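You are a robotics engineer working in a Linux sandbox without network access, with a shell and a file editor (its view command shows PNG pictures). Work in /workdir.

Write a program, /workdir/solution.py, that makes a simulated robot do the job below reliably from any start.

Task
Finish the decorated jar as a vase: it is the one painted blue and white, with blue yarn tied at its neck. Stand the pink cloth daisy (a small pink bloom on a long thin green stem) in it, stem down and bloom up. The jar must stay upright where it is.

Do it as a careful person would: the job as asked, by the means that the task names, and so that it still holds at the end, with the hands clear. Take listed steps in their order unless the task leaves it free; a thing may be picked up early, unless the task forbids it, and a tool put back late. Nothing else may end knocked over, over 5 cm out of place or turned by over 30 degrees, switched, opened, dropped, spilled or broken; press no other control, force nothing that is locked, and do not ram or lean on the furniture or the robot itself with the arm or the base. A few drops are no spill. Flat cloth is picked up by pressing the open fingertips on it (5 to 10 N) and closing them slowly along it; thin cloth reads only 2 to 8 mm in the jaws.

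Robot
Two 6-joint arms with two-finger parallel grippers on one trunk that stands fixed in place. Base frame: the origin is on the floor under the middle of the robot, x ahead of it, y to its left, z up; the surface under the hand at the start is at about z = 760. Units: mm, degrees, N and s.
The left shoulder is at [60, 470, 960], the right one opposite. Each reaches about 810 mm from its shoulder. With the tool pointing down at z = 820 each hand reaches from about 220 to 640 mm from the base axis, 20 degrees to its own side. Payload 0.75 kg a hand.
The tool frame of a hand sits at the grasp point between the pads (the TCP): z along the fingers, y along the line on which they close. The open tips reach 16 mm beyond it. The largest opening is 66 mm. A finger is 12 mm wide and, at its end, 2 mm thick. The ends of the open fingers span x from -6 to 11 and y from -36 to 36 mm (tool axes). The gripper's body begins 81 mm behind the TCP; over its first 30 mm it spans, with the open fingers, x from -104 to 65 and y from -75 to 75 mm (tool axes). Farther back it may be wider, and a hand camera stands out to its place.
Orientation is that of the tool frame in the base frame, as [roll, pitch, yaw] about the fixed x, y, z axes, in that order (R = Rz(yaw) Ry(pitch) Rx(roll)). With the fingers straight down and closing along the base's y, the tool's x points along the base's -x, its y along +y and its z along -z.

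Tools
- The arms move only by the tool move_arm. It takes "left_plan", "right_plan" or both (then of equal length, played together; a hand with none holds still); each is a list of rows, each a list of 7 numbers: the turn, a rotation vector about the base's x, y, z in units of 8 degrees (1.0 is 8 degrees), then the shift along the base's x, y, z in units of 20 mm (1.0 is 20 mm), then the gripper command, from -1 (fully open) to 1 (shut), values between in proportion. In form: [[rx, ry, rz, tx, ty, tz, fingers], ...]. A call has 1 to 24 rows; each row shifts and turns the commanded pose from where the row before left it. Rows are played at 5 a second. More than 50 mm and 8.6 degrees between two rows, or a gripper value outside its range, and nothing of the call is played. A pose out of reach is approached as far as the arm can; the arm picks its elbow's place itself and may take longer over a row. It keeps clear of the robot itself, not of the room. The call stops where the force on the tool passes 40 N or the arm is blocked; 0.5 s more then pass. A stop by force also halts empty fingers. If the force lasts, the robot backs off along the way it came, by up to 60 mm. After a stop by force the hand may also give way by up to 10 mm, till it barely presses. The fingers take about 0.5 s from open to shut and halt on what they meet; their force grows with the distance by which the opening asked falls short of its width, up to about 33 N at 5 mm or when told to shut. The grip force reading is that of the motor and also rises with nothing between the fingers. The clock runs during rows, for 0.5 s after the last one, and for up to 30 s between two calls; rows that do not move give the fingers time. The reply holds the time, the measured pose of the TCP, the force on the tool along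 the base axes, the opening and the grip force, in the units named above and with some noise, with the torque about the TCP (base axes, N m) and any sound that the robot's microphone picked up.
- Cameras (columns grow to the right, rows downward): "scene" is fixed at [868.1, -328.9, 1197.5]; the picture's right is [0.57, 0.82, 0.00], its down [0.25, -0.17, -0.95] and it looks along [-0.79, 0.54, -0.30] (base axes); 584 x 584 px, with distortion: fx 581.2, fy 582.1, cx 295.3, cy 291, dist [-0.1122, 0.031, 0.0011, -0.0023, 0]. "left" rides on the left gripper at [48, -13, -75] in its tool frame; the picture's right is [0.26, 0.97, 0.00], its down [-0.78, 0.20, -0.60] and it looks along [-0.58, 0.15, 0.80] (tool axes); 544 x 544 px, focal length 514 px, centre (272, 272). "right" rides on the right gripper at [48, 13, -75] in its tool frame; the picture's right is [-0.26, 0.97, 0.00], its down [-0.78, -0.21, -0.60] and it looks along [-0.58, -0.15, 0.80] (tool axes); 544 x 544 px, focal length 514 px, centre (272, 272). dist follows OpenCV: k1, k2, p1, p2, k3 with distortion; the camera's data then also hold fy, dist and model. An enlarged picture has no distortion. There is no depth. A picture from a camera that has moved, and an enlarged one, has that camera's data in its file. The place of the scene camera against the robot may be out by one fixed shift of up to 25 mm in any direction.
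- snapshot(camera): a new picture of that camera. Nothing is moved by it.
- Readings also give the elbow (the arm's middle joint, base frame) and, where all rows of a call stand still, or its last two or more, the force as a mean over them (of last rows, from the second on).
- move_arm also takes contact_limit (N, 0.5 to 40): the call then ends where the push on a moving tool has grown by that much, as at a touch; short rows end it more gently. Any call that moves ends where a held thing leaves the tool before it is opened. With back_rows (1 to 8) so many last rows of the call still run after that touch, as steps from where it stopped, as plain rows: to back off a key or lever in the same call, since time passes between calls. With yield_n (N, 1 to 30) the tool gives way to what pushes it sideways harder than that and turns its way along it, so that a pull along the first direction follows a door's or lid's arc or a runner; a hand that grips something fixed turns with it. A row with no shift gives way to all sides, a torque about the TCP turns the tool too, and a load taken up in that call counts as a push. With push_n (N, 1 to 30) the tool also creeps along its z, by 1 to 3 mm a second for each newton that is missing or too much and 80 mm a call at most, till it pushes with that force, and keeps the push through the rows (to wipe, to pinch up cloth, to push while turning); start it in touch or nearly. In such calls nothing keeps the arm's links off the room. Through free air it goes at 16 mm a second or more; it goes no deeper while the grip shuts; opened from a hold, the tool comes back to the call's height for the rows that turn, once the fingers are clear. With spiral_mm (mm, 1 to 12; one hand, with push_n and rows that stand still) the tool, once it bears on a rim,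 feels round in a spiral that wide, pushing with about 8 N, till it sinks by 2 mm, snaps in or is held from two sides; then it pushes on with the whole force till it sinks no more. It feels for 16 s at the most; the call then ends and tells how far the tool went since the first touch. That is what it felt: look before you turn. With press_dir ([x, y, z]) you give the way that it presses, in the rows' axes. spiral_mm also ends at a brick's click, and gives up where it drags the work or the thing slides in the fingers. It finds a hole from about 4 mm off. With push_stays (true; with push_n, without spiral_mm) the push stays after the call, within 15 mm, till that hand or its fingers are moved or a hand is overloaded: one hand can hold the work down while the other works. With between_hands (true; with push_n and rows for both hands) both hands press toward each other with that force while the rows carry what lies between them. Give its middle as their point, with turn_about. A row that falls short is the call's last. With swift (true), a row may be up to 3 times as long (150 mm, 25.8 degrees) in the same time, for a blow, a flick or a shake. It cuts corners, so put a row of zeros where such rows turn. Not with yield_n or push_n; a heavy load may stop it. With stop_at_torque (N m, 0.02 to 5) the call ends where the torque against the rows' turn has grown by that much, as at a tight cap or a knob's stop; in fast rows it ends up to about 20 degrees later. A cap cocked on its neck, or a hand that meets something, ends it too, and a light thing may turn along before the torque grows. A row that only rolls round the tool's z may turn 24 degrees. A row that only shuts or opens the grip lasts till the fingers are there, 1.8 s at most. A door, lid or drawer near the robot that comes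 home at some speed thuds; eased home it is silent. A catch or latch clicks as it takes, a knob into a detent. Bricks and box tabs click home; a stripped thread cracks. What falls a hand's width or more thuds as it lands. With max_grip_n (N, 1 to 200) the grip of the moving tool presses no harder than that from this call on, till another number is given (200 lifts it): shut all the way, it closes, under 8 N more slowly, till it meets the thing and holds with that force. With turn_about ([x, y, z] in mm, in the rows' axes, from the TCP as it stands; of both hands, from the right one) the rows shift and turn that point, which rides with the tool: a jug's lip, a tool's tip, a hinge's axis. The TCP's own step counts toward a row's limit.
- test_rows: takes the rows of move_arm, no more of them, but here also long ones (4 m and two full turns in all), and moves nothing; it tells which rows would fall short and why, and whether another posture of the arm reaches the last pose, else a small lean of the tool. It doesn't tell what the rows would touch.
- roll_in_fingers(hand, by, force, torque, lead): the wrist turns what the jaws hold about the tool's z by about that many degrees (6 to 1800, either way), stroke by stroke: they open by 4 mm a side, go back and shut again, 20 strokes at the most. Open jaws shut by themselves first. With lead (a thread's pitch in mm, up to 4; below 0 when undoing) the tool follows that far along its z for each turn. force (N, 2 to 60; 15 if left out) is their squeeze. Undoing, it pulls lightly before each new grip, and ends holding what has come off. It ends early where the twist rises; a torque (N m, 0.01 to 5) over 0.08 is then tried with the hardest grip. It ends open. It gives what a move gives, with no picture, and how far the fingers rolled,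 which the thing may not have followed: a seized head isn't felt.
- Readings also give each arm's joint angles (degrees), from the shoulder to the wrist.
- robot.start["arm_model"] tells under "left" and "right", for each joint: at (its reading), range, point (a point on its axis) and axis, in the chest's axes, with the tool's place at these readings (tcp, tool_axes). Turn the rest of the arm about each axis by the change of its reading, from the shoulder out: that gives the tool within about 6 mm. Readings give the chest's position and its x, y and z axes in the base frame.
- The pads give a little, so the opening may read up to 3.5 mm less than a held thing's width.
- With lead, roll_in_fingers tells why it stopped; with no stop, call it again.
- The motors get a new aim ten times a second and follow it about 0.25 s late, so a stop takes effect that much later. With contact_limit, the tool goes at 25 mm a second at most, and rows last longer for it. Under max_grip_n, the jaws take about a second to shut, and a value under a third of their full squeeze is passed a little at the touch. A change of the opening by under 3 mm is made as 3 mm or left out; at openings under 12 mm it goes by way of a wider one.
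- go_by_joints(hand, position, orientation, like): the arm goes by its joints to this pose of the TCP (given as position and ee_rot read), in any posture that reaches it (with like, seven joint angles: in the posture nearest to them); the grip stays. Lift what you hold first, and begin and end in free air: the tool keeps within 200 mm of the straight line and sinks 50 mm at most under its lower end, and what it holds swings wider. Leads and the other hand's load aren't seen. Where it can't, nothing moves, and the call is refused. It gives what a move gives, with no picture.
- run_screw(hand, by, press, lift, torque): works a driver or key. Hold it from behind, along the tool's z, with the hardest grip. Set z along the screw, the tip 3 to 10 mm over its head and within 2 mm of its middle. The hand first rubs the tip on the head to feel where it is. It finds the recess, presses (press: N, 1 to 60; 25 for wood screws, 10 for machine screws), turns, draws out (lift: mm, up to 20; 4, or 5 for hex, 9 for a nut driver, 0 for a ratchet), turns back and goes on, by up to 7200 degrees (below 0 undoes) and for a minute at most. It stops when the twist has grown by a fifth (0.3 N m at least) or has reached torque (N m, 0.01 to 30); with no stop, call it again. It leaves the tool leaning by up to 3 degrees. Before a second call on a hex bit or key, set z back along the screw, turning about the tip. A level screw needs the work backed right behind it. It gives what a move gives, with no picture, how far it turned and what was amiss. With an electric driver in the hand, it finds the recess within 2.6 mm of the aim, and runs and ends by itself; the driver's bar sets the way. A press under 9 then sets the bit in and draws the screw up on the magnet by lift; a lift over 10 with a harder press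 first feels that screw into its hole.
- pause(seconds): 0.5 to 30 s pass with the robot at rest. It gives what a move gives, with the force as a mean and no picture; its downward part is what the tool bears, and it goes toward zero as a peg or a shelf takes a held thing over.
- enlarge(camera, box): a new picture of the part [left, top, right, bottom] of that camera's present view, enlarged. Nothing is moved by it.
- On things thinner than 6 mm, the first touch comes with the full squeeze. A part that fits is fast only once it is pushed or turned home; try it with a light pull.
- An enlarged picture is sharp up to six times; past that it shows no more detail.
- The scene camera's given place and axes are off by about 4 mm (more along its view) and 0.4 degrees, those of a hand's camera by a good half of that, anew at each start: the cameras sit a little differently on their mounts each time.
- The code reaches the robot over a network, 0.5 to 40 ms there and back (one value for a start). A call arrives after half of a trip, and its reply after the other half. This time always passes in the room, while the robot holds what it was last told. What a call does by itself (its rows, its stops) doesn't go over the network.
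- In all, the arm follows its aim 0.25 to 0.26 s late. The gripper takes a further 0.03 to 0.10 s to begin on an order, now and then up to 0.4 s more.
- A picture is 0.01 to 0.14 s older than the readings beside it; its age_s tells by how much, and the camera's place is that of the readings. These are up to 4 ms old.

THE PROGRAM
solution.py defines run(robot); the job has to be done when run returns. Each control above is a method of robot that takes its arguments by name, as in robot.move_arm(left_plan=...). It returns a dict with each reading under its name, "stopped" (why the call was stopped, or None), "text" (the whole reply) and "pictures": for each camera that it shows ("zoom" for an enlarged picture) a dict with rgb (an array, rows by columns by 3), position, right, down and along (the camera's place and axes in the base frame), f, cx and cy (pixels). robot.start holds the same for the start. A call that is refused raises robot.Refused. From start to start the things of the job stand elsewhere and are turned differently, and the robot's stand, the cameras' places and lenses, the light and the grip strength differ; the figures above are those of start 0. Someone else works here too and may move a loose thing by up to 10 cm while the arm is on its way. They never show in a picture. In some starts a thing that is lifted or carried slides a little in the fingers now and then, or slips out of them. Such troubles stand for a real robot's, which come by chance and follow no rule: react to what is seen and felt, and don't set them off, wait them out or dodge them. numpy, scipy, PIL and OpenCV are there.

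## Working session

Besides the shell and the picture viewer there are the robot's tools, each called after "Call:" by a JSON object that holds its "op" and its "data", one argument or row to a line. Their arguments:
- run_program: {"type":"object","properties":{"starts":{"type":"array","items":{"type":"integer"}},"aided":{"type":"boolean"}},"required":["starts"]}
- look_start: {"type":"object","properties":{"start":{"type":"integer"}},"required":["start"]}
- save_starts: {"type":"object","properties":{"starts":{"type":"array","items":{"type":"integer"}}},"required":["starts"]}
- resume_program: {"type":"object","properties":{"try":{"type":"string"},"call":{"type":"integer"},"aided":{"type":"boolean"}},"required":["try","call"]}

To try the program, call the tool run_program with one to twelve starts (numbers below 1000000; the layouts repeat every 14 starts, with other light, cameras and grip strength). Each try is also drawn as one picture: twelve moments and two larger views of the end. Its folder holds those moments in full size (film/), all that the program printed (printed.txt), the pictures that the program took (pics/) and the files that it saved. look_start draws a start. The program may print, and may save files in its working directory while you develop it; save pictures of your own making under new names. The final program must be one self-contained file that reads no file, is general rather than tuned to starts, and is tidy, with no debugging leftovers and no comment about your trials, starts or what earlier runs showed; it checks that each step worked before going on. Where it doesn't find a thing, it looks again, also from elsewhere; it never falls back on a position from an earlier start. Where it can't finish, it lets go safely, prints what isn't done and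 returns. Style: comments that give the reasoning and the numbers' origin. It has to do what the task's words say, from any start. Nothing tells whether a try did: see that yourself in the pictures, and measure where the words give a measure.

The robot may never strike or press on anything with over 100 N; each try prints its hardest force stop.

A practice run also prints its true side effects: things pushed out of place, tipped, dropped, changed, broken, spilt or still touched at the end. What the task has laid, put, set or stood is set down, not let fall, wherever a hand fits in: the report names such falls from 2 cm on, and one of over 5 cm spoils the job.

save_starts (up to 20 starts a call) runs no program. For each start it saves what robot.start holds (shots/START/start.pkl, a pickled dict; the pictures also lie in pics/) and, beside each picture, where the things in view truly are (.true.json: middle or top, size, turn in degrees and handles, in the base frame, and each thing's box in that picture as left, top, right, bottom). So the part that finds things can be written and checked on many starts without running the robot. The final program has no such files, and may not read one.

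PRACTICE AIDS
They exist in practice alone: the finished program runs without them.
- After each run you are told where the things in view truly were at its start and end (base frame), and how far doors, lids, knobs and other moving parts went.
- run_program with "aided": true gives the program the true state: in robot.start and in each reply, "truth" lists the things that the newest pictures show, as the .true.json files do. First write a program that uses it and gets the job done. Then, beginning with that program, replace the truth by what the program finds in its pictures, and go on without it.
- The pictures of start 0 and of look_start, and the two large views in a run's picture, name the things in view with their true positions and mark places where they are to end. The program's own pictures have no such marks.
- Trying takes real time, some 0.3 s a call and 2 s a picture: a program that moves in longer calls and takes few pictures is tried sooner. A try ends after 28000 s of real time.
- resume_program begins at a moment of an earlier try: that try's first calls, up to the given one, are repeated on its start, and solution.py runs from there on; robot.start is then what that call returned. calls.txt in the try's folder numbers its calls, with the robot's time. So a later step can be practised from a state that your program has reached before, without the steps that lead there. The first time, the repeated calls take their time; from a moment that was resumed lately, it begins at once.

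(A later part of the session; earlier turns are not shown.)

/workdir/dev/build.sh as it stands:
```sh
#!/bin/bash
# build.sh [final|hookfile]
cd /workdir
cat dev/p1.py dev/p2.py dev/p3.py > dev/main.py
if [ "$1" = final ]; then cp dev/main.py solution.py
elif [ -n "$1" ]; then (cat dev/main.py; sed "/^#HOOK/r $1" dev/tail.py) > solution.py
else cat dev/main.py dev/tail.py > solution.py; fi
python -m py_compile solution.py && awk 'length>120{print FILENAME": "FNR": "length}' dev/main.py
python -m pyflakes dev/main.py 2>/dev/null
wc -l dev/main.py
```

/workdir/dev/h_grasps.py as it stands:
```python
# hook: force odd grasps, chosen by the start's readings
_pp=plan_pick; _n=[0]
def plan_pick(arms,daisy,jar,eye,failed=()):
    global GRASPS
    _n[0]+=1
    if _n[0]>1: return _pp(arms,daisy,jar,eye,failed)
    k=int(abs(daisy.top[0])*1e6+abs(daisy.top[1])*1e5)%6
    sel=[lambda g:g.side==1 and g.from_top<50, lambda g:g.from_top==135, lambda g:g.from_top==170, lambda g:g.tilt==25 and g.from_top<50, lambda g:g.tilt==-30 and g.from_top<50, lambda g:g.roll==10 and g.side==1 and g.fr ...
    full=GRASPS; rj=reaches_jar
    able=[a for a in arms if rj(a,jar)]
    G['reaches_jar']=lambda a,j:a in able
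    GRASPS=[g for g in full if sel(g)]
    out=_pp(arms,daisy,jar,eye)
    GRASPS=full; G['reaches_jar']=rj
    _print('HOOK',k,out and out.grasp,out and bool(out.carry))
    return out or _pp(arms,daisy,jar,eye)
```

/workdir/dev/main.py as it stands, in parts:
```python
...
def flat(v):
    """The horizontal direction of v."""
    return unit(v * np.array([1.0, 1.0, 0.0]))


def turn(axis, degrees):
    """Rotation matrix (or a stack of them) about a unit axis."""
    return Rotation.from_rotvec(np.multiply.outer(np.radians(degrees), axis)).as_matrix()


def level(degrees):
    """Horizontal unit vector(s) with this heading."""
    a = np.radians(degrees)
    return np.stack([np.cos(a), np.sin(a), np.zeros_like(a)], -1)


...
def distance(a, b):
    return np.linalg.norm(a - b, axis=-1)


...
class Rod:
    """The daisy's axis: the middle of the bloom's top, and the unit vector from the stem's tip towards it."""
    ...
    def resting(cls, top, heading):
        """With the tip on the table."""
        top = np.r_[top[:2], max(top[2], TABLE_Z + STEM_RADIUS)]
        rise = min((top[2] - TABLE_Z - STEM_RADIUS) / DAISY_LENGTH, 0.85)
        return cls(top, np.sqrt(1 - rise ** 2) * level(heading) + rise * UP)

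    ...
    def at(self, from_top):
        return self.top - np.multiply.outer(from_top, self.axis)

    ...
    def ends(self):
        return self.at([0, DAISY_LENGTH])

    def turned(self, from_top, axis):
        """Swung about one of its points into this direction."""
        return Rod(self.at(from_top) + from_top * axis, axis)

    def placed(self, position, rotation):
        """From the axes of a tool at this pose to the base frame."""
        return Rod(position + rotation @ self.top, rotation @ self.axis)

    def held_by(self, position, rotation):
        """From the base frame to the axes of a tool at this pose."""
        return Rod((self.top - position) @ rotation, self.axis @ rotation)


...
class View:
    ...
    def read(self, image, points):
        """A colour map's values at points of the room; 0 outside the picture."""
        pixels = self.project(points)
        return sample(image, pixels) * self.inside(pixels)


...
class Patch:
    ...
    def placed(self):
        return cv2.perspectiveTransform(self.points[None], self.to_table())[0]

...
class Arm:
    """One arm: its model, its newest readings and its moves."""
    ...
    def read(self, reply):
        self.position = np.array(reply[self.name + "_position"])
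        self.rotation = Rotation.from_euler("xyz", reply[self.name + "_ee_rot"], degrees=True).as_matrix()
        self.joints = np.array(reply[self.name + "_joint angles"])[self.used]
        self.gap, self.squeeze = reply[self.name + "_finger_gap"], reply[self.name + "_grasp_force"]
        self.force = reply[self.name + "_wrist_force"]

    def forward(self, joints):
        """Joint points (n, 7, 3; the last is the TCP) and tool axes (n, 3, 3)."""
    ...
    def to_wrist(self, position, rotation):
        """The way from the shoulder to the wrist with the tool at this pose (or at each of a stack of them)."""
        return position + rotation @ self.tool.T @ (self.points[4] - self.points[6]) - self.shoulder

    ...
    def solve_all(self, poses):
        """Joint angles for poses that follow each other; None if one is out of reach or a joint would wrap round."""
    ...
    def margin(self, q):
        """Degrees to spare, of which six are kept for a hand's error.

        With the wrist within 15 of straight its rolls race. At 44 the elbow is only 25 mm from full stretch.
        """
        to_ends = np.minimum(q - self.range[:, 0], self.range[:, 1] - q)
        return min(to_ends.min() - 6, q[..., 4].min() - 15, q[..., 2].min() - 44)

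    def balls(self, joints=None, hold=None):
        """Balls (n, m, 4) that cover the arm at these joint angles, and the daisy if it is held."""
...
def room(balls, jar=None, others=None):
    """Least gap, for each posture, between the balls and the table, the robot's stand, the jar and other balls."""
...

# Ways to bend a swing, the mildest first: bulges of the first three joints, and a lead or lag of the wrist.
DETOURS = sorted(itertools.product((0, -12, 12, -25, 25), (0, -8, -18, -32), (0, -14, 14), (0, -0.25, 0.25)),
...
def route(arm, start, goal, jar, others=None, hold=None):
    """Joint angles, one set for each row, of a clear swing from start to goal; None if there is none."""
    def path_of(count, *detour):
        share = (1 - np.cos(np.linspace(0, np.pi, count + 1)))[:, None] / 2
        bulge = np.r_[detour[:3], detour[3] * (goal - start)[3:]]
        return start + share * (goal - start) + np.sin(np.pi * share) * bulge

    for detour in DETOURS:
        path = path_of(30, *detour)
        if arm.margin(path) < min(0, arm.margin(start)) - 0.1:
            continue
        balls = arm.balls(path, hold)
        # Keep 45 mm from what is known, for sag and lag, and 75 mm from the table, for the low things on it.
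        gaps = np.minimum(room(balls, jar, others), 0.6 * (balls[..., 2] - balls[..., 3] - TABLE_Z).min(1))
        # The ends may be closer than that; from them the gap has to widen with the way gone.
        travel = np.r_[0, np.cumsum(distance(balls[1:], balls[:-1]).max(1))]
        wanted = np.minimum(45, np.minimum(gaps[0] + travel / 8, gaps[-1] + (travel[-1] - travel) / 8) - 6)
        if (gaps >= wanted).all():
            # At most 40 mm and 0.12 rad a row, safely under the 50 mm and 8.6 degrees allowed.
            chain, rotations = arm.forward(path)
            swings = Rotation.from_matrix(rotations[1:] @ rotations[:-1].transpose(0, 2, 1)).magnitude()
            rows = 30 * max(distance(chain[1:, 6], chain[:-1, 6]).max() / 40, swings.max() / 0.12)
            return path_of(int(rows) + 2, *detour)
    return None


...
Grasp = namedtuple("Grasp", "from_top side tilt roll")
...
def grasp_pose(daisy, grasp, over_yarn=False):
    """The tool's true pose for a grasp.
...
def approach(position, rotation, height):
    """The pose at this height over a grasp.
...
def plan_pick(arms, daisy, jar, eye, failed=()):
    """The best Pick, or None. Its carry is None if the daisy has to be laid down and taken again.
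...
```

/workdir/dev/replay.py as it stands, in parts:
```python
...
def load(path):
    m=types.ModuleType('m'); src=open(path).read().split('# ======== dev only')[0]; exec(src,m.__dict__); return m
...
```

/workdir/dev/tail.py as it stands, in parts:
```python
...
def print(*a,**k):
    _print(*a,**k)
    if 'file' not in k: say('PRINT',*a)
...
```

```bash
cd /workdir && cat > dev/e_land.py <<'EOF'
# where would a daisy that slips during the carry land, and can it be taken there?
import sys,pickle,numpy as np,time,itertools
sys.path.insert(0,'dev')
from replay import load
from collections import Counter
np.set_printoptions(precision=0,suppress=True,linewidth=200)
m=load(sys.argv[3] if len(sys.argv)>3 else 'dev/main.py')
class R: pass
log=pickle.load(open('runs/021_start322/log.pkl','rb')); r=R(); r.start=log[0][2]
arms=[m.Arm(r,n) for n in('left','right')]
eye=np.array(r.start['pictures']['scene']['position'])
rng=np.random.default_rng(int(sys.argv[1])); out=Counter()
L=[(455,115,91,405,-64),(405,232,-93,536,-87),(216,-702,-162,34,-927),(390,196,-137,545,79),(406,242,-35,411,-44),(377,164,-150,488,-59),(498,105,75,458,-85),(419,75,98,443,-114),(459,78,7,489,-51),(333,88,-72,460,-29),(370,247,-93,472,-84),(443,162,-106,503,-88),(361,141,-168,468,-87),(427,-12,146,479,-318)]
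def takeable(d,jar):
    for arm,g in itertools.product(arms,m.GRASPS):
        position,rotation=m.grasp_pose(d,g)
        if np.linalg.norm(arm.to_wrist(position,rotation))>600: continue
        j=arm.solve_all((m.approach(position,rotation,m.HOVER),(position,rotation),(position+m.HOVER*m.UP,rotation)))
        if j is not None and m.room(arm.balls(j)[:,:12+len(m.HAND_BALLS)],jar).min()>4: return True
    return False
for n,(x,y,h,jx,jy) in enumerate(L):
    jar=np.array([jx,jy,760.]); d=m.Rod.resting(np.r_[(np.array([x,y,0])+107*m.level(h))[:2],m.LYING_Z],h)
    p=m.plan_pick(arms,d,jar,eye); hold=d.held_by(*m.grasp_pose(d,p.grasp))
    chain,rot=p.arm.forward(p.carry.path); rods=[hold.placed(c,r_) for c,r_ in zip(chain[:,6],rot)]
    tips=np.array([r_.tip for r_ in rods]); tops=np.array([r_.top for r_ in rods])
    far=lambda P:np.min([m.distance(P[:,:2],a.shoulder[:2]) for a in arms],0)
    bad=0;N=int(sys.argv[2])
    for k in range(N):
        r_=rods[rng.integers(len(rods))]
        tip=np.r_[r_.tip[:2]+rng.normal(0,30,2),760]
        dirn=m.flat(r_.axis*[1,1,0]*3+np.r_[rng.normal(0,1,2),0])
        dd=m.Rod.resting(np.r_[(tip+214*dirn)[:2],m.LYING_Z],np.degrees(np.arctan2(dirn[1],dirn[0])))
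        if m.distance(dd.at(np.linspace(0,215,12))[:,:2],jar[:2]).min()<47: out['on jar']+=1; continue
        ok=takeable(dd,jar); out[ok]+=1; bad+=not ok
    print(n,p.arm.name,tuple(p.grasp),p.carry.heading,'rows',len(rods),'max tip far',round(far(tips).max()),'top far',round(far(tops).max()),'jar far',round(far(jar[None])[0]),'x',round(tips[:,0].min()),round(tips[:,0].max()),'max tip z',round(tips[:,2].max()-760),'bad',bad,'/',N,flush=True)
print(out)
EOF
time python3 dev/e_land.py 0 30
```

```text
0 left (32, -1, 5, 0) 340 rows 41 max tip far 616 top far 617 jar far 533 x 405 474 max tip z 206 bad 0 / 30
1 left (32, -1, -5, 0) 290 rows 25 max tip far 641 top far 611 jar far 611 x 411 536 max tip z 197 bad 0 / 30
2 right (32, -1, 5, 0) 200 rows 23 max tip far 458 top far 458 jar far 458 x 34 318 max tip z 199 bad 0 / 30
3 left (32, -1, 5, 0) 280 rows 26 max tip far 623 top far 623 jar far 623 x 468 545 max tip z 241 bad 1 / 30
4 left (32, -1, 5, 0) 260 rows 37 max tip far 577 top far 592 jar far 552 x 318 411 max tip z 205 bad 1 / 30
5 left (32, -1, 5, 0) 280 rows 29 max tip far 643 top far 594 jar far 594 x 470 502 max tip z 267 bad 0 / 30
6 left (32, -1, 5, 0) 330 rows 40 max tip far 671 top far 667 jar far 554 x 458 547 max tip z 221 bad 3 / 30
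7 left (32, -1, 5, 0) 330 rows 36 max tip far 651 top far 664 jar far 523 x 434 513 max tip z 197 bad 3 / 30
8 left (32, -1, -5, -10) 330 rows 26 max tip far 649 top far 664 jar far 600 x 352 515 max tip z 204 bad 3 / 30
9 left (32, -1, -5, 10) 280 rows 26 max tip far 596 top far 596 jar far 596 x 299 460 max tip z 195 bad 0 / 30
10 left (32, -1, 5, 0) 280 rows 28 max tip far 622 top far 586 jar far 565 x 376 472 max tip z 252 bad 2 / 30
11 left (32, -1, 5, 0) 290 rows 25 max tip far 625 top far 585 jar far 585 x 472 503 max tip z 196 bad 3 / 30
12 left (32, -1, 5, 0) 280 rows 29 max tip far 616 top far 560 jar far 560 x 458 468 max tip z 195 bad 0 / 30
13 right (32, -1, 5, -10) 90 rows 25 max tip far 605 top far 580 jar far 446 x 479 563 max tip z 226 bad 0 / 30
Counter({True: 266, 'on jar': 138, False: 16})
real	0m7.895s
user	0m7.875s
sys	0m0.134s
```

```bash
cd /workdir && cat > dev/e_cover.py <<'EOF'
import sys,pickle,numpy as np,time,itertools
sys.path.insert(0,'dev')
from replay import load
from collections import Counter
np.set_printoptions(precision=0,suppress=True,linewidth=200)
m=load('dev/main.py')
class R: pass
log=pickle.load(open('runs/021_start322/log.pkl','rb')); r=R(); r.start=log[0][2]
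arms=[m.Arm(r,n) for n in('left','right')]
print(np.linalg.norm(arms[0].upper),np.linalg.norm(arms[0].fore),arms[0].points[6]-arms[0].points[4])
eye=np.array(r.start['pictures']['scene']['position'])
rng=np.random.default_rng(1)
L=[(455,115,91,405,-64),(405,232,-93,536,-87),(216,-702,-162,34,-927),(390,196,-137,545,79),(406,242,-35,411,-44),(377,164,-150,488,-59),(498,105,75,458,-85),(419,75,98,443,-114),(459,78,7,489,-51),(333,88,-72,460,-29),(370,247,-93,472,-84),(443,162,-106,503,-88),(361,141,-168,468,-87),(427,-12,146,479,-318)]
def takeable(d,jar,G):
    for arm,g in itertools.product(arms,G):
        position,rotation=m.grasp_pose(d,g)
        if np.linalg.norm(arm.to_wrist(position,rotation))>600: continue
        j=arm.solve_all((m.approach(position,rotation,m.HOVER),(position,rotation),(position+m.HOVER*m.UP,rotation)))
        if j is not None and m.room(arm.balls(j)[:,:12+len(m.HAND_BALLS)],jar).min()>4: return arm.name,tuple(g)
    return None
cases=[]
for n,(x,y,h,jx,jy) in enumerate(L):
    jar=np.array([jx,jy,760.]); d=m.Rod.resting(np.r_[(np.array([x,y,0])+107*m.level(h))[:2],m.LYING_Z],h)
    p=m.plan_pick(arms,d,jar,eye); hold=d.held_by(*m.grasp_pose(d,p.grasp))
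    chain,rot=p.arm.forward(p.carry.path); rods=[hold.placed(c,r_) for c,r_ in zip(chain[:,6],rot)]
    for k in range(100):
        r_=rods[rng.integers(len(rods))]
        tip=np.r_[r_.tip[:2]+rng.normal(0,30,2),760]
        dirn=m.flat(r_.axis*[1,1,0]*2+np.r_[rng.normal(0,1,2),0])
        dd=m.Rod.resting(np.r_[(tip+214*dirn)[:2],m.LYING_Z],np.degrees(np.arctan2(dirn[1],dirn[0])))
        if m.distance(dd.at(np.linspace(0,215,12))[:,:2],jar[:2]).min()<47: continue
        cases.append((n,dd,jar))
bad=[c for c in cases if not takeable(c[1],c[2],m.GRASPS)]
print(len(cases),len(bad))
bad.append((6,m.Rod.resting(np.array([756.8,65.7,779.5]),20.4),np.array([458,-85,760.])))
P=lambda *a:[m.Grasp(*g) for g in itertools.product(*a)]
rolls=(0,10,-10,20,-20)
sets={'195':P((195,),(-1,1),(5,15,-5,25,-15,-30),rolls),
 '195,-36':P((170,195),(1,),(-36,),rolls),
 '+40':P((135,170,195),(-1,),(35,45),rolls),
 'roll30':P((32,135,170,195),(-1,1),(5,15,-5,25,-15,-30),(30,-30))}
for k,G in sets.items():
    bad=[c for c in bad if not takeable(c[1],c[2],G)]
    print(k,len(bad))
    if k=='+40':
        for n,d,jar in bad: print('  ',n,d.ends()[:,:2].ravel(),'to jar',round(m.distance(d.at(np.linspace(0,215,12))[:,:2],jar[:2]).min()))
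EOF
time python3 dev/e_cover.py
```

```text
305.88159532346765 299.97592163955 [ -0.  -0. 200.]
953 47
195 44
195,-36 44
+40 44
   0 [672. -38. 459. -13.] to jar 74
   0 [605. -50. 398.   7.] to jar 67
   0 [633. -94. 440.  -1.] to jar 72
   1 [ 726. -168.  554.  -40.] to jar 49
   1 [719.  73. 524. -16.] to jar 72
   1 [ 697. -167.  549.  -12.] to jar 62
   1 [728.  90. 554. -36.] to jar 54
   1 [ 731. -196.  584.  -40.] to jar 67
   3 [695. -56. 497.  26.] to jar 68
   3 [736. 191. 585.  39.] to jar 57
   4 [675.  54. 471. -13.] to jar 68
   4 [638.  79. 463. -44.] to jar 52
   5 [709. -49. 500.  -2.] to jar 59
   6 [666. 189. 554.   7.] to jar 132
   6 [698.  54. 505. -39.] to jar 66
   6 [667. 118. 527. -44.] to jar 80
   6 [712. -67. 498. -54.] to jar 51
   6 [753.   8. 544. -39.] to jar 97
   6 [734. 188. 589.  30.] to jar 174
   6 [602. 122. 502. -67.] to jar 48
   6 [753. 120. 608. -38.] to jar 158
   6 [ 732. -135.  542.  -37.] to jar 96
   6 [669.  78. 527. -82.] to jar 69
   6 [676. 155. 567. -29.] to jar 123
   6 [745.  11. 540. -50.] to jar 89
   6 [ 672. -149.  491.  -35.] to jar 60
   6 [646. 171. 523.  -5.] to jar 103
   7 [642. 135. 518. -40.] to jar 106
   7 [661. 140. 512. -14.] to jar 121
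   7 [ 635.   29.  493. -131.] to jar 53
   7 [735.  89. 564. -40.] to jar 142
   7 [661.  80. 491. -49.] to jar 80
   7 [359. -99. 556. -15.] to jar 48
   7 [633. 161. 508. -14.] to jar 120
   7 [675.  23. 470. -42.] to jar 77
   7 [ 623.   60.  507. -120.] to jar 64
   7 [666. 158. 524.  -2.] to jar 138
   7 [638.  99. 486. -52.] to jar 76
   8 [692. 159. 555.  -6.] to jar 80
   8 [709. -83. 521.  19.] to jar 77
   11 [ 721.   23.  550. -107.] to jar 50
   12 [700. -99. 492. -45.] to jar 48
   12 [697.  61. 514. -50.] to jar 59
   6 [757.  66. 556.  -9.] to jar 124
roll30 24
real	0m17.598s
user	0m17.708s
sys	0m0.064s
```

```bash
cd /workdir && cat > dev/e_cover2.py <<'EOF'
exec(open('dev/e_cover.py').read().split("P=lambda")[0])
def takeable2(d0,jar,G):
    for arm,(g,skew) in itertools.product(arms,G):
        d=d0.turned(g.from_top,m.turn(m.UP,skew)@d0.axis)
        if skew and m.distance(d.at(np.linspace(0,215,12))[:,:2],jar[:2]).min()<44: continue
        position,rotation=m.grasp_pose(d,g)
        if np.linalg.norm(arm.to_wrist(position,rotation))>600: continue
        j=arm.solve_all((m.approach(position,rotation,m.HOVER),(position,rotation),(position+m.HOVER*m.UP,rotation)))
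        if j is not None and m.room(arm.balls(j)[:,:12+len(m.HAND_BALLS)],jar).min()>4: return arm.name,tuple(g),skew
    return None
P=lambda *a:[(m.Grasp(*g[:4]),g[4]) for g in itertools.product(*a)]
r3=(0,10,-10); r5=r3+(20,-20)
sets={
 'skew30 r5':P((135,170),(-1,1),(5,15,-5,25,-15,-30),r5,(30,-30)),
 'skew45 r5':P((135,170),(-1,1),(5,15,-5,25,-15,-30),r5,(45,-45)),
 'skew45 r3':P((135,170),(-1,1),(5,15,-5,25,-15,-30),r3,(45,-45)),
 'skew45 r3 t-36,45':P((135,170),(-1,1),(-36,45,-25,35),r3,(0,45,-45)),
 'skew45 r3 t-36,45 195':P((135,170,195),(-1,1),(-36,45,-25,35),r3,(0,45,-45)),
 'skew45 r5 t-36,45 195':P((135,170,195),(-1,1),(-36,45,-25,35),r5,(0,45,-45)),
 'skew25,50 r5 t-36,45 195':P((135,170,195),(-1,1),(-36,45,-25,35),r5,(0,25,-25,50,-50)),
 'skew25,50 r5 t-30,40 190':P((135,190),(-1,1),(-30,40),r5,(0,25,-25,50,-50)),
}
for k,G in sets.items():
    res=[takeable2(c[1],c[2],G) for c in bad]
    print(k,len(G),sum(r is None for r in res),res[-1],flush=True)
for (n,d,jar),r in zip(bad,res): print('  ',n,d.ends()[:,:2].ravel(),'to jar',round(m.distance(d.at(np.linspace(0,215,12))[:,:2],jar[:2]).min()),r)
EOF
time python3 dev/e_cover2.py; grep -l "left the tool" runs/*/say.txt | wc -l; grep -c "" /dev/null; for f in $(grep -l "left the tool" runs/*/say.txt); do grep -q hook $f || echo $f $(grep -m1 "STOPPED" $f | cut -c1-60); done
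```

```text
305.88159532346765 299.97592163955 [ -0.  -0. 200.]
953 47
skew30 r5 240 28 None
skew45 r5 240 24 None
skew45 r3 144 34 None
skew45 r3 t-36,45 144 23 ('left', (170, 1, -36, -10), -45)
skew45 r3 t-36,45 195 216 20 ('left', (170, 1, -36, -10), -45)
skew45 r5 t-36,45 195 360 16 ('left', (170, 1, -36, -10), -45)
skew25,50 r5 t-36,45 195 600 14 ('left', (170, -1, -36, -20), -25)
skew25,50 r5 t-30,40 190 200 17 ('left', (190, -1, -30, -20), -25)
   0 [737. -72. 533.  -7.] to jar 140 ('left', (190, -1, -30, 10), -50)
   0 [672. -38. 459. -13.] to jar 74 ('left', (135, -1, -30, 0), -50)
   0 [605. -50. 398.   7.] to jar 67 ('left', (135, -1, -30, -20), -50)
   0 [633. -94. 440.  -1.] to jar 72 ('left', (135, -1, -30, -20), -25)
   1 [ 726. -168.  554.  -40.] to jar 49 None
   1 [719.  73. 524. -16.] to jar 72 ('left', (135, -1, -30, -20), -25)
   1 [ 697. -167.  549.  -12.] to jar 62 None
   1 [728.  90. 554. -36.] to jar 54 None
   1 [ 731. -196.  584.  -40.] to jar 67 None
   3 [695. -56. 497.  26.] to jar 68 ('right', (135, -1, -30, 10), 50)
   3 [736. 191. 585.  39.] to jar 57 None
   4 [675.  54. 471. -13.] to jar 68 ('left', (135, -1, -30, -10), -50)
   4 [638.  79. 463. -44.] to jar 52 ('left', (135, -1, 40, -10), 50)
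   5 [709. -49. 500.  -2.] to jar 59 None
   6 [666. 189. 554.   7.] to jar 132 ('left', (135, -1, -30, -10), -50)
   6 [698.  54. 505. -39.] to jar 66 ('left', (135, -1, -30, -20), -25)
   6 [667. 118. 527. -44.] to jar 80 ('left', (135, -1, -30, -20), -50)
   6 [712. -67. 498. -54.] to jar 51 None
   6 [753.   8. 544. -39.] to jar 97 None
   6 [734. 188. 589.  30.] to jar 174 ('left', (135, -1, -30, -20), -50)
   6 [602. 122. 502. -67.] to jar 48 ('left', (135, -1, 40, 0), 50)
   6 [753. 120. 608. -38.] to jar 158 None
   6 [ 732. -135.  542.  -37.] to jar 96 None
   6 [669.  78. 527. -82.] to jar 69 None
   6 [676. 155. 567. -29.] to jar 123 ('left', (135, -1, -30, -20), -50)
   6 [745.  11. 540. -50.] to jar 89 None
   6 [768. 105. 567.  29.] to jar 158 ('left', (190, -1, -30, 0), -50)
   6 [ 672. -149.  491.  -35.] to jar 60 None
   6 [646. 171. 523.  -5.] to jar 103 ('left', (135, -1, -30, 0), -50)
   7 [642. 135. 518. -40.] to jar 106 ('left', (135, -1, -30, -10), -50)
   7 [728. -90. 521. -35.] to jar 110 ('left', (190, -1, -30, -20), 0)
   7 [661. 140. 512. -14.] to jar 121 ('left', (135, -1, -30, 0), -50)
   7 [ 635.   29.  493. -131.] to jar 53 None
   7 [735.  89. 564. -40.] to jar 142 ('right', (190, 1, -30, 0), 25)
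   7 [661.  80. 491. -49.] to jar 80 ('left', (135, -1, -30, -10), -50)
   7 [359. -99. 556. -15.] to jar 48 ('left', (190, -1, 40, 10), -50)
   7 [633. 161. 508. -14.] to jar 120 ('left', (135, -1, -30, 0), -50)
   7 [675.  23. 470. -42.] to jar 77 ('left', (135, -1, -30, 0), -50)
   7 [ 623.   60.  507. -120.] to jar 64 None
   7 [666. 158. 524.  -2.] to jar 138 ('left', (135, -1, -30, 0), -50)
   7 [638.  99. 486. -52.] to jar 76 ('left', (135, -1, -30, -10), -50)
   8 [692. 159. 555.  -6.] to jar 80 ('left', (135, -1, -30, -10), -50)
   8 [632.  25. 418.   9.] to jar 65 ('left', (135, -1, -30, -20), -50)
   8 [709. -83. 521.  19.] to jar 77 ('left', (190, 1, -30, 0), -50)
   11 [ 721.   23.  550. -107.] to jar 50 None
   12 [700. -99. 492. -45.] to jar 48 None
   12 [697.  61. 514. -50.] to jar 59 ('left', (135, 1, -30, -20), -50)
   6 [757.  66. 556.  -9.] to jar 124 ('left', (190, -1, -30, -20), -25)
31
0
runs/005_start3/say.txt [30 30s] STOPPED stopped in row 5 (left hand): the held thin
runs/006_start18/say.txt [35 33s] STOPPED stopped in row 13 (left hand): the held thi
runs/016_start110/say.txt [33 37s] STOPPED stopped in row 6 (left hand): the held thin
runs/016_start138/say.txt [39 43s] STOPPED stopped in row 9 (left hand): the held thin
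runs/021_start320/say.txt [73 66s] STOPPED stopped in row 4 (left hand): the held thin
runs/034_start26/say.txt [44 35s] STOPPED stopped in row 8 (left hand): the held thin
runs/050_start622/say.txt [47 45s] STOPPED stopped in row 6 (left hand): the held thin
real	0m33.879s
user	0m33.808s
sys	0m0.142s
```

```bash
cd /workdir && cp dev/p2.py dev/p2_v4.bak && cp dev/p3.py dev/p3_v4.bak && cp dev/main.py dev/main_v4.py && python3 - <<'EOF'
s=open('dev/main.py').read()
old=s[s.index("# Ways to bend a swing"):s.index("        if arm.margin(path) < min(0")]
new='''# Ways to bend a swing: bulges of the first three joints, and a lead or lag of the wrist.
DETOURS = np.array(list(itertools.product((0, -12, 12, -25, 25), (0, -8, -18, -32), (0, -14, 14), (0, -0.25, 0.25))))


def route(arm, start, goal, jar, others=None, hold=None):
    """Joint angles, one set for each row, of a clear swing from start to goal; None if there is none."""
    def path_of(count, bulge):
        share = (1 - np.cos(np.linspace(0, np.pi, count + 1)))[:, None] / 2
        return start + share * (goal - start) + np.sin(np.pi * share) * bulge

    bulges = np.c_[DETOURS[:, :3], DETOURS[:, 3:] * (goal - start)[3:]]
    costs = np.linalg.norm(DETOURS * (1, 0.8, 0.8, 40), axis=1)
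    if hold or arm.hold:  # A swing left to itself bows outwards, where a daisy that slipped would be out of reach.
        places = arm.forward(np.r_[[start, goal], (start + goal) / 2 + bulges])[0][:, 6, :2]
        costs += WW * distance(places[2:], places[:2].mean(0))
    for bulge in bulges[np.argsort(costs)]:
        path = path_of(30, bulge)
'''
s=s.replace(old,new).replace("return path_of(int(rows) + 2, *detour)","return path_of(int(rows) + 2, bulge)")
for w in (0.25,0.5,1.0):
    open(f'tmp/m_{w}.py','w').write(s.replace('WW',str(w)))
EOF
for w in 0.25 0.5 1.0; do echo == $w; python3 dev/e_land.py 0 100 tmp/m_$w.py; done; echo base; python3 dev/e_land.py 0 100 | tail -1
```

```text
== 0.25
0 left (32, -1, 5, 0) 340 rows 41 max tip far 616 top far 617 jar far 533 x 405 474 max tip z 206 bad 3 / 100
1 left (32, -1, -5, 0) 290 rows 25 max tip far 641 top far 611 jar far 611 x 411 536 max tip z 197 bad 3 / 100
2 right (32, -1, 5, 0) 200 rows 23 max tip far 458 top far 458 jar far 458 x 34 318 max tip z 195 bad 0 / 100
3 left (32, -1, 5, 0) 280 rows 29 max tip far 623 top far 623 jar far 623 x 468 562 max tip z 341 bad 3 / 100
4 left (32, -1, 5, 0) 260 rows 30 max tip far 574 top far 575 jar far 552 x 318 411 max tip z 232 bad 0 / 100
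5 left (32, -1, 5, 0) 280 rows 32 max tip far 650 top far 594 jar far 594 x 470 543 max tip z 377 bad 0 / 100
6 left (32, -1, 5, 0) 330 rows 40 max tip far 671 top far 667 jar far 554 x 458 547 max tip z 221 bad 21 / 100
7 left (32, -1, 5, 0) 330 rows 49 max tip far 576 top far 585 jar far 523 x 310 443 max tip z 209 bad 2 / 100
8 left (32, -1, -5, -10) 330 rows 27 max tip far 636 top far 663 jar far 600 x 352 505 max tip z 234 bad 6 / 100
9 left (32, -1, -5, 10) 280 rows 36 max tip far 624 top far 619 jar far 596 x 300 473 max tip z 217 bad 2 / 100
10 left (32, -1, 5, 0) 280 rows 30 max tip far 620 top far 579 jar far 565 x 376 480 max tip z 317 bad 2 / 100
11 left (32, -1, 5, 0) 290 rows 25 max tip far 625 top far 585 jar far 585 x 472 503 max tip z 196 bad 4 / 100
12 left (32, -1, 5, 0) 280 rows 29 max tip far 616 top far 560 jar far 560 x 458 468 max tip z 195 bad 0 / 100
13 right (32, -1, 5, -10) 90 rows 25 max tip far 605 top far 565 jar far 446 x 474 529 max tip z 224 bad 0 / 100
Counter({True: 902, 'on jar': 452, False: 46})
== 0.5
0 left (32, -1, 5, 0) 340 rows 41 max tip far 616 top far 617 jar far 533 x 405 474 max tip z 206 bad 3 / 100
1 left (32, -1, -5, 0) 290 rows 31 max tip far 658 top far 611 jar far 611 x 411 536 max tip z 345 bad 0 / 100
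2 right (32, -1, 5, 0) 200 rows 30 max tip far 458 top far 458 jar far 458 x 34 318 max tip z 229 bad 0 / 100
3 left (32, -1, 5, 0) 280 rows 29 max tip far 623 top far 623 jar far 623 x 468 562 max tip z 341 bad 3 / 100
4 left (32, -1, 5, 0) 260 rows 29 max tip far 579 top far 585 jar far 552 x 318 411 max tip z 286 bad 0 / 100
5 left (32, -1, 5, 0) 280 rows 32 max tip far 650 top far 594 jar far 594 x 470 543 max tip z 377 bad 0 / 100
6 left (32, -1, 5, 0) 330 rows 31 max tip far 623 top far 641 jar far 554 x 436 470 max tip z 196 bad 1 / 100
7 left (32, -1, 5, 0) 330 rows 49 max tip far 576 top far 585 jar far 523 x 310 443 max tip z 209 bad 2 / 100
8 left (32, -1, -5, -10) 330 rows 27 max tip far 636 top far 663 jar far 600 x 352 505 max tip z 234 bad 6 / 100
9 left (32, -1, -5, 10) 280 rows 39 max tip far 623 top far 612 jar far 596 x 300 470 max tip z 302 bad 1 / 100
10 left (32, -1, 5, 0) 280 rows 30 max tip far 620 top far 579 jar far 565 x 376 480 max tip z 317 bad 2 / 100
11 left (32, -1, 5, 0) 290 rows 26 max tip far 652 top far 607 jar far 585 x 473 529 max tip z 242 bad 2 / 100
12 left (32, -1, 5, 0) 280 rows 36 max tip far 656 top far 560 jar far 560 x 466 539 max tip z 410 bad 1 / 100
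13 right (32, -1, 5, -10) 90 rows 25 max tip far 605 top far 565 jar far 446 x 474 529 max tip z 224 bad 0 / 100
Counter({True: 942, 'on jar': 437, False: 21})
== 1.0
0 left (32, -1, 5, 0) 340 rows 41 max tip far 616 top far 617 jar far 533 x 405 474 max tip z 206 bad 3 / 100
1 left (32, -1, -5, 0) 290 rows 31 max tip far 658 top far 611 jar far 611 x 411 536 max tip z 345 bad 0 / 100
2 right (32, -1, 5, 0) 200 rows 30 max tip far 458 top far 458 jar far 458 x 34 318 max tip z 229 bad 0 / 100
3 left (32, -1, 5, 0) 280 rows 29 max tip far 623 top far 623 jar far 623 x 468 562 max tip z 341 bad 3 / 100
4 left (32, -1, 5, 0) 260 rows 29 max tip far 579 top far 585 jar far 552 x 318 411 max tip z 286 bad 0 / 100
5 left (32, -1, 5, 0) 280 rows 32 max tip far 650 top far 594 jar far 594 x 470 543 max tip z 377 bad 0 / 100
6 left (32, -1, 5, 0) 330 rows 31 max tip far 623 top far 641 jar far 554 x 436 470 max tip z 196 bad 1 / 100
7 left (32, -1, 5, 0) 330 rows 49 max tip far 576 top far 585 jar far 523 x 310 443 max tip z 209 bad 2 / 100
8 left (32, -1, -5, -10) 330 rows 27 max tip far 636 top far 663 jar far 600 x 352 505 max tip z 234 bad 6 / 100
9 left (32, -1, -5, 10) 280 rows 39 max tip far 623 top far 612 jar far 596 x 300 470 max tip z 302 bad 1 / 100
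10 left (32, -1, 5, 0) 280 rows 30 max tip far 620 top far 579 jar far 565 x 376 480 max tip z 317 bad 2 / 100
11 left (32, -1, 5, 0) 290 rows 26 max tip far 652 top far 607 jar far 585 x 473 529 max tip z 242 bad 2 / 100
12 left (32, -1, 5, 0) 280 rows 36 max tip far 656 top far 560 jar far 560 x 466 539 max tip z 410 bad 1 / 100
13 right (32, -1, 5, -10) 90 rows 25 max tip far 605 top far 565 jar far 446 x 474 529 max tip z 224 bad 0 / 100
Counter({True: 942, 'on jar': 437, False: 21})
base
Counter({True: 893, 'on jar': 449, False: 58})
```

```bash
cd /workdir && python3 - <<'EOF'
s=open('tmp/m_0.5.py').read()
old=s[s.index("        places = arm.forward(np.r_[[start, goal]"):s.index("    for bulge in bulges[np.argsort(costs)]:")]
new='''        out = distance(arm.forward(np.r_[[start, goal], (start + goal) / 2 + bulges])[0][:, 6, :2], 0)
        costs += WW * np.abs(out[2:] - np.clip(out[2:], *sorted(out[:2])))
'''
s=s.replace(old,new)
for w in (0.3,0.6,1.0):
    open(f'tmp/m_{w}.py','w').write(s.replace('WW',str(w)))
EOF
for w in 0.3 0.6 1.0; do echo == $w; python3 dev/e_land.py 0 100 tmp/m_$w.py; done; echo base; python3 dev/e_land.py 0 100
```

```text
== 0.3
0 left (32, -1, 5, 0) 340 rows 41 max tip far 616 top far 617 jar far 533 x 405 474 max tip z 206 bad 3 / 100
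1 left (32, -1, -5, 0) 290 rows 25 max tip far 641 top far 611 jar far 611 x 411 536 max tip z 197 bad 3 / 100
2 right (32, -1, 5, 0) 200 rows 23 max tip far 458 top far 458 jar far 458 x 34 318 max tip z 199 bad 0 / 100
3 left (32, -1, 5, 0) 280 rows 26 max tip far 623 top far 623 jar far 623 x 468 545 max tip z 241 bad 3 / 100
4 left (32, -1, 5, 0) 260 rows 37 max tip far 577 top far 592 jar far 552 x 318 411 max tip z 205 bad 0 / 100
5 left (32, -1, 5, 0) 280 rows 29 max tip far 643 top far 594 jar far 594 x 470 502 max tip z 267 bad 0 / 100
6 left (32, -1, 5, 0) 330 rows 31 max tip far 623 top far 641 jar far 554 x 436 470 max tip z 196 bad 1 / 100
7 left (32, -1, 5, 0) 330 rows 35 max tip far 576 top far 624 jar far 523 x 367 443 max tip z 195 bad 5 / 100
8 left (32, -1, -5, -10) 330 rows 27 max tip far 636 top far 663 jar far 600 x 352 505 max tip z 234 bad 6 / 100
9 left (32, -1, -5, 10) 280 rows 26 max tip far 596 top far 596 jar far 596 x 299 460 max tip z 195 bad 0 / 100
10 left (32, -1, 5, 0) 280 rows 28 max tip far 622 top far 586 jar far 565 x 376 472 max tip z 252 bad 2 / 100
11 left (32, -1, 5, 0) 290 rows 25 max tip far 625 top far 585 jar far 585 x 472 503 max tip z 196 bad 4 / 100
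12 left (32, -1, 5, 0) 280 rows 29 max tip far 616 top far 560 jar far 560 x 458 468 max tip z 195 bad 0 / 100
13 right (32, -1, 5, -10) 90 rows 25 max tip far 605 top far 580 jar far 446 x 479 563 max tip z 226 bad 0 / 100
Counter({True: 913, 'on jar': 460, False: 27})
== 0.6
0 left (32, -1, 5, 0) 340 rows 41 max tip far 609 top far 602 jar far 533 x 405 457 max tip z 205 bad 0 / 100
1 left (32, -1, -5, 0) 290 rows 25 max tip far 641 top far 611 jar far 611 x 411 536 max tip z 197 bad 3 / 100
2 right (32, -1, 5, 0) 200 rows 23 max tip far 458 top far 458 jar far 458 x 34 318 max tip z 199 bad 0 / 100
3 left (32, -1, 5, 0) 280 rows 26 max tip far 623 top far 623 jar far 623 x 468 545 max tip z 241 bad 3 / 100
4 left (32, -1, 5, 0) 260 rows 31 max tip far 586 top far 606 jar far 552 x 318 416 max tip z 230 bad 1 / 100
5 left (32, -1, 5, 0) 280 rows 29 max tip far 643 top far 594 jar far 594 x 470 502 max tip z 267 bad 0 / 100
6 left (32, -1, 5, 0) 330 rows 31 max tip far 623 top far 641 jar far 554 x 436 470 max tip z 196 bad 1 / 100
7 left (32, -1, 5, 0) 330 rows 35 max tip far 576 top far 624 jar far 523 x 367 443 max tip z 195 bad 5 / 100
8 left (32, -1, -5, -10) 330 rows 27 max tip far 636 top far 663 jar far 600 x 352 505 max tip z 234 bad 6 / 100
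9 left (32, -1, -5, 10) 280 rows 29 max tip far 596 top far 596 jar far 596 x 300 460 max tip z 242 bad 0 / 100
10 left (32, -1, 5, 0) 280 rows 28 max tip far 622 top far 586 jar far 565 x 376 472 max tip z 252 bad 2 / 100
11 left (32, -1, 5, 0) 290 rows 25 max tip far 625 top far 585 jar far 585 x 472 503 max tip z 196 bad 4 / 100
12 left (32, -1, 5, 0) 280 rows 29 max tip far 616 top far 560 jar far 560 x 458 468 max tip z 195 bad 0 / 100
13 right (32, -1, 5, -10) 90 rows 25 max tip far 605 top far 580 jar far 446 x 479 563 max tip z 226 bad 0 / 100
Counter({True: 922, 'on jar': 453, False: 25})
== 1.0
0 left (32, -1, 5, 0) 340 rows 41 max tip far 609 top far 592 jar far 533 x 405 457 max tip z 310 bad 0 / 100
1 left (32, -1, -5, 0) 290 rows 25 max tip far 641 top far 611 jar far 611 x 411 536 max tip z 197 bad 3 / 100
2 right (32, -1, 5, 0) 200 rows 23 max tip far 458 top far 458 jar far 458 x 34 318 max tip z 199 bad 0 / 100
3 left (32, -1, 5, 0) 280 rows 26 max tip far 623 top far 623 jar far 623 x 468 545 max tip z 241 bad 3 / 100
4 left (32, -1, 5, 0) 260 rows 31 max tip far 586 top far 606 jar far 552 x 318 416 max tip z 230 bad 1 / 100
5 left (32, -1, 5, 0) 280 rows 29 max tip far 643 top far 594 jar far 594 x 470 502 max tip z 267 bad 0 / 100
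6 left (32, -1, 5, 0) 330 rows 31 max tip far 623 top far 641 jar far 554 x 436 470 max tip z 196 bad 1 / 100
7 left (32, -1, 5, 0) 330 rows 35 max tip far 576 top far 624 jar far 523 x 367 443 max tip z 195 bad 5 / 100
8 left (32, -1, -5, -10) 330 rows 27 max tip far 636 top far 663 jar far 600 x 352 505 max tip z 234 bad 6 / 100
9 left (32, -1, -5, 10) 280 rows 29 max tip far 596 top far 596 jar far 596 x 300 460 max tip z 242 bad 0 / 100
10 left (32, -1, 5, 0) 280 rows 28 max tip far 622 top far 586 jar far 565 x 376 472 max tip z 252 bad 2 / 100
11 left (32, -1, 5, 0) 290 rows 25 max tip far 625 top far 585 jar far 585 x 472 503 max tip z 196 bad 4 / 100
12 left (32, -1, 5, 0) 280 rows 29 max tip far 616 top far 560 jar far 560 x 458 468 max tip z 195 bad 0 / 100
13 right (32, -1, 5, -10) 90 rows 25 max tip far 605 top far 580 jar far 446 x 479 563 max tip z 226 bad 0 / 100
Counter({True: 922, 'on jar': 453, False: 25})
base
0 left (32, -1, 5, 0) 340 rows 41 max tip far 616 top far 617 jar far 533 x 405 474 max tip z 206 bad 3 / 100
1 left (32, -1, -5, 0) 290 rows 25 max tip far 641 top far 611 jar far 611 x 411 536 max tip z 197 bad 3 / 100
2 right (32, -1, 5, 0) 200 rows 23 max tip far 458 top far 458 jar far 458 x 34 318 max tip z 199 bad 0 / 100
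3 left (32, -1, 5, 0) 280 rows 26 max tip far 623 top far 623 jar far 623 x 468 545 max tip z 241 bad 3 / 100
4 left (32, -1, 5, 0) 260 rows 37 max tip far 577 top far 592 jar far 552 x 318 411 max tip z 205 bad 0 / 100
5 left (32, -1, 5, 0) 280 rows 29 max tip far 643 top far 594 jar far 594 x 470 502 max tip z 267 bad 0 / 100
6 left (32, -1, 5, 0) 330 rows 40 max tip far 671 top far 667 jar far 554 x 458 547 max tip z 221 bad 21 / 100
7 left (32, -1, 5, 0) 330 rows 36 max tip far 651 top far 664 jar far 523 x 434 513 max tip z 197 bad 9 / 100
8 left (32, -1, -5, -10) 330 rows 26 max tip far 649 top far 664 jar far 600 x 352 515 max tip z 204 bad 13 / 100
9 left (32, -1, -5, 10) 280 rows 26 max tip far 596 top far 596 jar far 596 x 299 460 max tip z 195 bad 0 / 100
10 left (32, -1, 5, 0) 280 rows 28 max tip far 622 top far 586 jar far 565 x 376 472 max tip z 252 bad 2 / 100
11 left (32, -1, 5, 0) 290 rows 25 max tip far 625 top far 585 jar far 585 x 472 503 max tip z 196 bad 4 / 100
12 left (32, -1, 5, 0) 280 rows 29 max tip far 616 top far 560 jar far 560 x 458 468 max tip z 195 bad 0 / 100
13 right (32, -1, 5, -10) 90 rows 25 max tip far 605 top far 580 jar far 446 x 479 563 max tip z 226 bad 0 / 100
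Counter({True: 893, 'on jar': 449, False: 58})
```

```bash
cd /workdir && python3 - <<'EOF'
s=open('dev/p2.py').read()
old=s[s.index("# Ways to bend a swing"):s.index("        if arm.margin(path) < min(0")]
new='''# Ways to bend a swing: bulges of the first three joints, and a lead or lag of the wrist.
DETOURS = np.array(list(itertools.product((0, -12, 12, -25, 25), (0, -8, -18, -32), (0, -14, 14), (0, -0.25, 0.25))))


def route(arm, start, goal, jar, others=None, hold=None):
    """Joint angles, one set for each row, of the mildest clear swing from start to goal; None if there is none."""
    def path_of(count, bulge):
        share = (1 - np.cos(np.linspace(0, np.pi, count + 1)))[:, None] / 2
        return start + share * (goal - start) + np.sin(np.pi * share) * bulge

    bulges = np.c_[DETOURS[:, :3], DETOURS[:, 3:] * (goal - start)[3:]]
    costs = np.linalg.norm(DETOURS * (1, 0.8, 0.8, 40), axis=1)
    # The daisy should go no farther out or in than its way's ends: there it could fall out of reach or off the table.
    if hold or arm.hold:
        out = np.linalg.norm(arm.forward(np.r_[[start, goal], (start + goal) / 2 + bulges])[0][:, 6, :2], axis=1)
        costs += np.abs(out[2:] - np.clip(out[2:], *sorted(out[:2]))) / 2
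    for bulge in bulges[np.argsort(costs, kind="stable")]:
        path = path_of(30, bulge)
'''
s=s.replace(old,new).replace("return path_of(int(rows) + 2, *detour)","return path_of(int(rows) + 2, bulge)")
open('dev/p2.py','w').write(s)
EOF
dev/build.sh; python3 - <<'EOF'
s=open('/workdir/dev/e_cover2.py').read()
a=s.index("sets={"); b=s.index("for k,G in sets")
s=s[:a]+'''sets={
 '195 only':P((195,),(-1,1),(5,15,-5,25,-15,-30),r5,(0,)),
 'tilts only':P((135,170),(-1,1),(-36,35,45),r5,(0,)),
 'skew30 r5':P((135,170),(-1,1),(5,15,-5,25,-15,-30),r5,(30,-30)),
 'skew45 r0':P((135,170),(-1,1),(5,15,-5,25,-15,-30),(0,),(45,-45)),
 'skew45 r0 t':P((135,170),(-1,1),(-36,45,-25,35),(0,),(45,-45,0,22,-22)),
 'skew45 r0 t 195':P((135,170,195),(-1,1),(-36,45,-25,35),(0,),(45,-45,0,22,-22)),
 'skew45 r5 t 195':P((135,170,195),(-1,1),(-36,45,-25,35),r5,(45,-45,0,22,-22)),
 'skew60 r0 t 195':P((135,170,195),(-1,1),(-36,45,-25,35),(0,),(60,-60,0,30,-30)),
}
'''+s[b:]
open('/workdir/dev/e_cover2.py','w').write(s)
EOF
cd /workdir; python3 dev/e_cover2.py
```

```text
1471 dev/main.py
305.88159532346765 299.97592163955 [ -0.  -0. 200.]
933 30
195 only 60 27 None
tilts only 60 30 None
skew30 r5 240 19 None
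skew45 r0 48 29 None
skew45 r0 t 80 23 None
skew45 r0 t 195 120 21 None
skew45 r5 t 195 600 11 ('left', (170, -1, -36, -20), -22)
skew60 r0 t 195 120 12 None
   0 [649. -81. 445. -15.] to jar 63 ('left', (135, -1, -36, 0), -60)
   1 [ 726. -168.  554.  -40.] to jar 49 None
   1 [719.  73. 524. -16.] to jar 72 ('left', (170, 1, -36, 0), -60)
   1 [ 697. -167.  549.  -12.] to jar 62 None
   1 [728.  90. 554. -36.] to jar 54 None
   1 [ 731. -196.  584.  -40.] to jar 67 None
   3 [695. -56. 497.  26.] to jar 68 ('right', (170, 1, -36, 0), 60)
   3 [736. 191. 585.  39.] to jar 57 None
   4 [675.  54. 471. -13.] to jar 68 ('left', (135, -1, -25, 0), -60)
   4 [638.  79. 463. -44.] to jar 52 ('left', (135, -1, 45, 0), 60)
   5 [709. -49. 500.  -2.] to jar 59 ('left', (195, 1, -36, 0), -60)
   6 [712. -53. 503.  -8.] to jar 89 ('left', (170, -1, -36, 0), -60)
   6 [627. 117. 495. -52.] to jar 49 ('left', (135, -1, 45, 0), 60)
   6 [679. 136. 523. -11.] to jar 99 ('left', (135, -1, -36, 0), -60)
   6 [664. -63. 457. -10.] to jar 72 ('left', (135, -1, -36, 0), -60)
   6 [626.  43. 430. -43.] to jar 51 None
   6 [620. -17. 406.  -8.] to jar 75 ('left', (135, -1, -36, 0), -60)
   7 [ 593. -119.  402.  -22.] to jar 64 ('left', (195, -1, -36, 0), 0)
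   7 [636.  57. 456. -60.] to jar 56 ('left', (135, -1, -36, 0), -60)
   7 [573.  -0. 371. -72.] to jar 64 ('left', (135, 1, -36, 0), -60)
   7 [614. -19. 403. -54.] to jar 66 ('left', (195, -1, 45, 0), 60)
   7 [601.  87. 446. -61.] to jar 53 ('left', (135, -1, -36, 0), -60)
   8 [676. 135. 521. -13.] to jar 49 ('left', (135, -1, 45, 0), 60)
   8 [626.  79. 433. -14.] to jar 58 ('left', (195, -1, 45, 0), 60)
   8 [625.  32. 413.   2.] to jar 64 ('left', (170, -1, 45, 0), 60)
   8 [659. -18. 446.   4.] to jar 51 None
   8 [705. -56. 500.   7.] to jar 59 None
   11 [ 721.   23.  550. -107.] to jar 50 None
   12 [700. -99. 492. -45.] to jar 48 None
   12 [697.  61. 514. -50.] to jar 59 None
   6 [757.  66. 556.  -9.] to jar 124 None
```

```bash
cd /workdir && sed -e 's/^    sel=.*/    sel=[lambda g:g.roll==20 and g.from_top<50, lambda g:g.roll==-20 and g.from_top<50, lambda g:abs(g.roll)==20 and g.from_top==135, lambda g:abs(g.roll)==20 and g.from_top==170, lambda g:abs(g.roll)==20 and g.tilt==-30 and g.from_top==170, lambda g:abs(g.roll)==20 and g.tilt==-30 and g.from_top<50][k]/' dev/h_grasps.py > dev/h_roll.py && dev/build.sh dev/h_roll.py
```

```text
1471 dev/main.py
```

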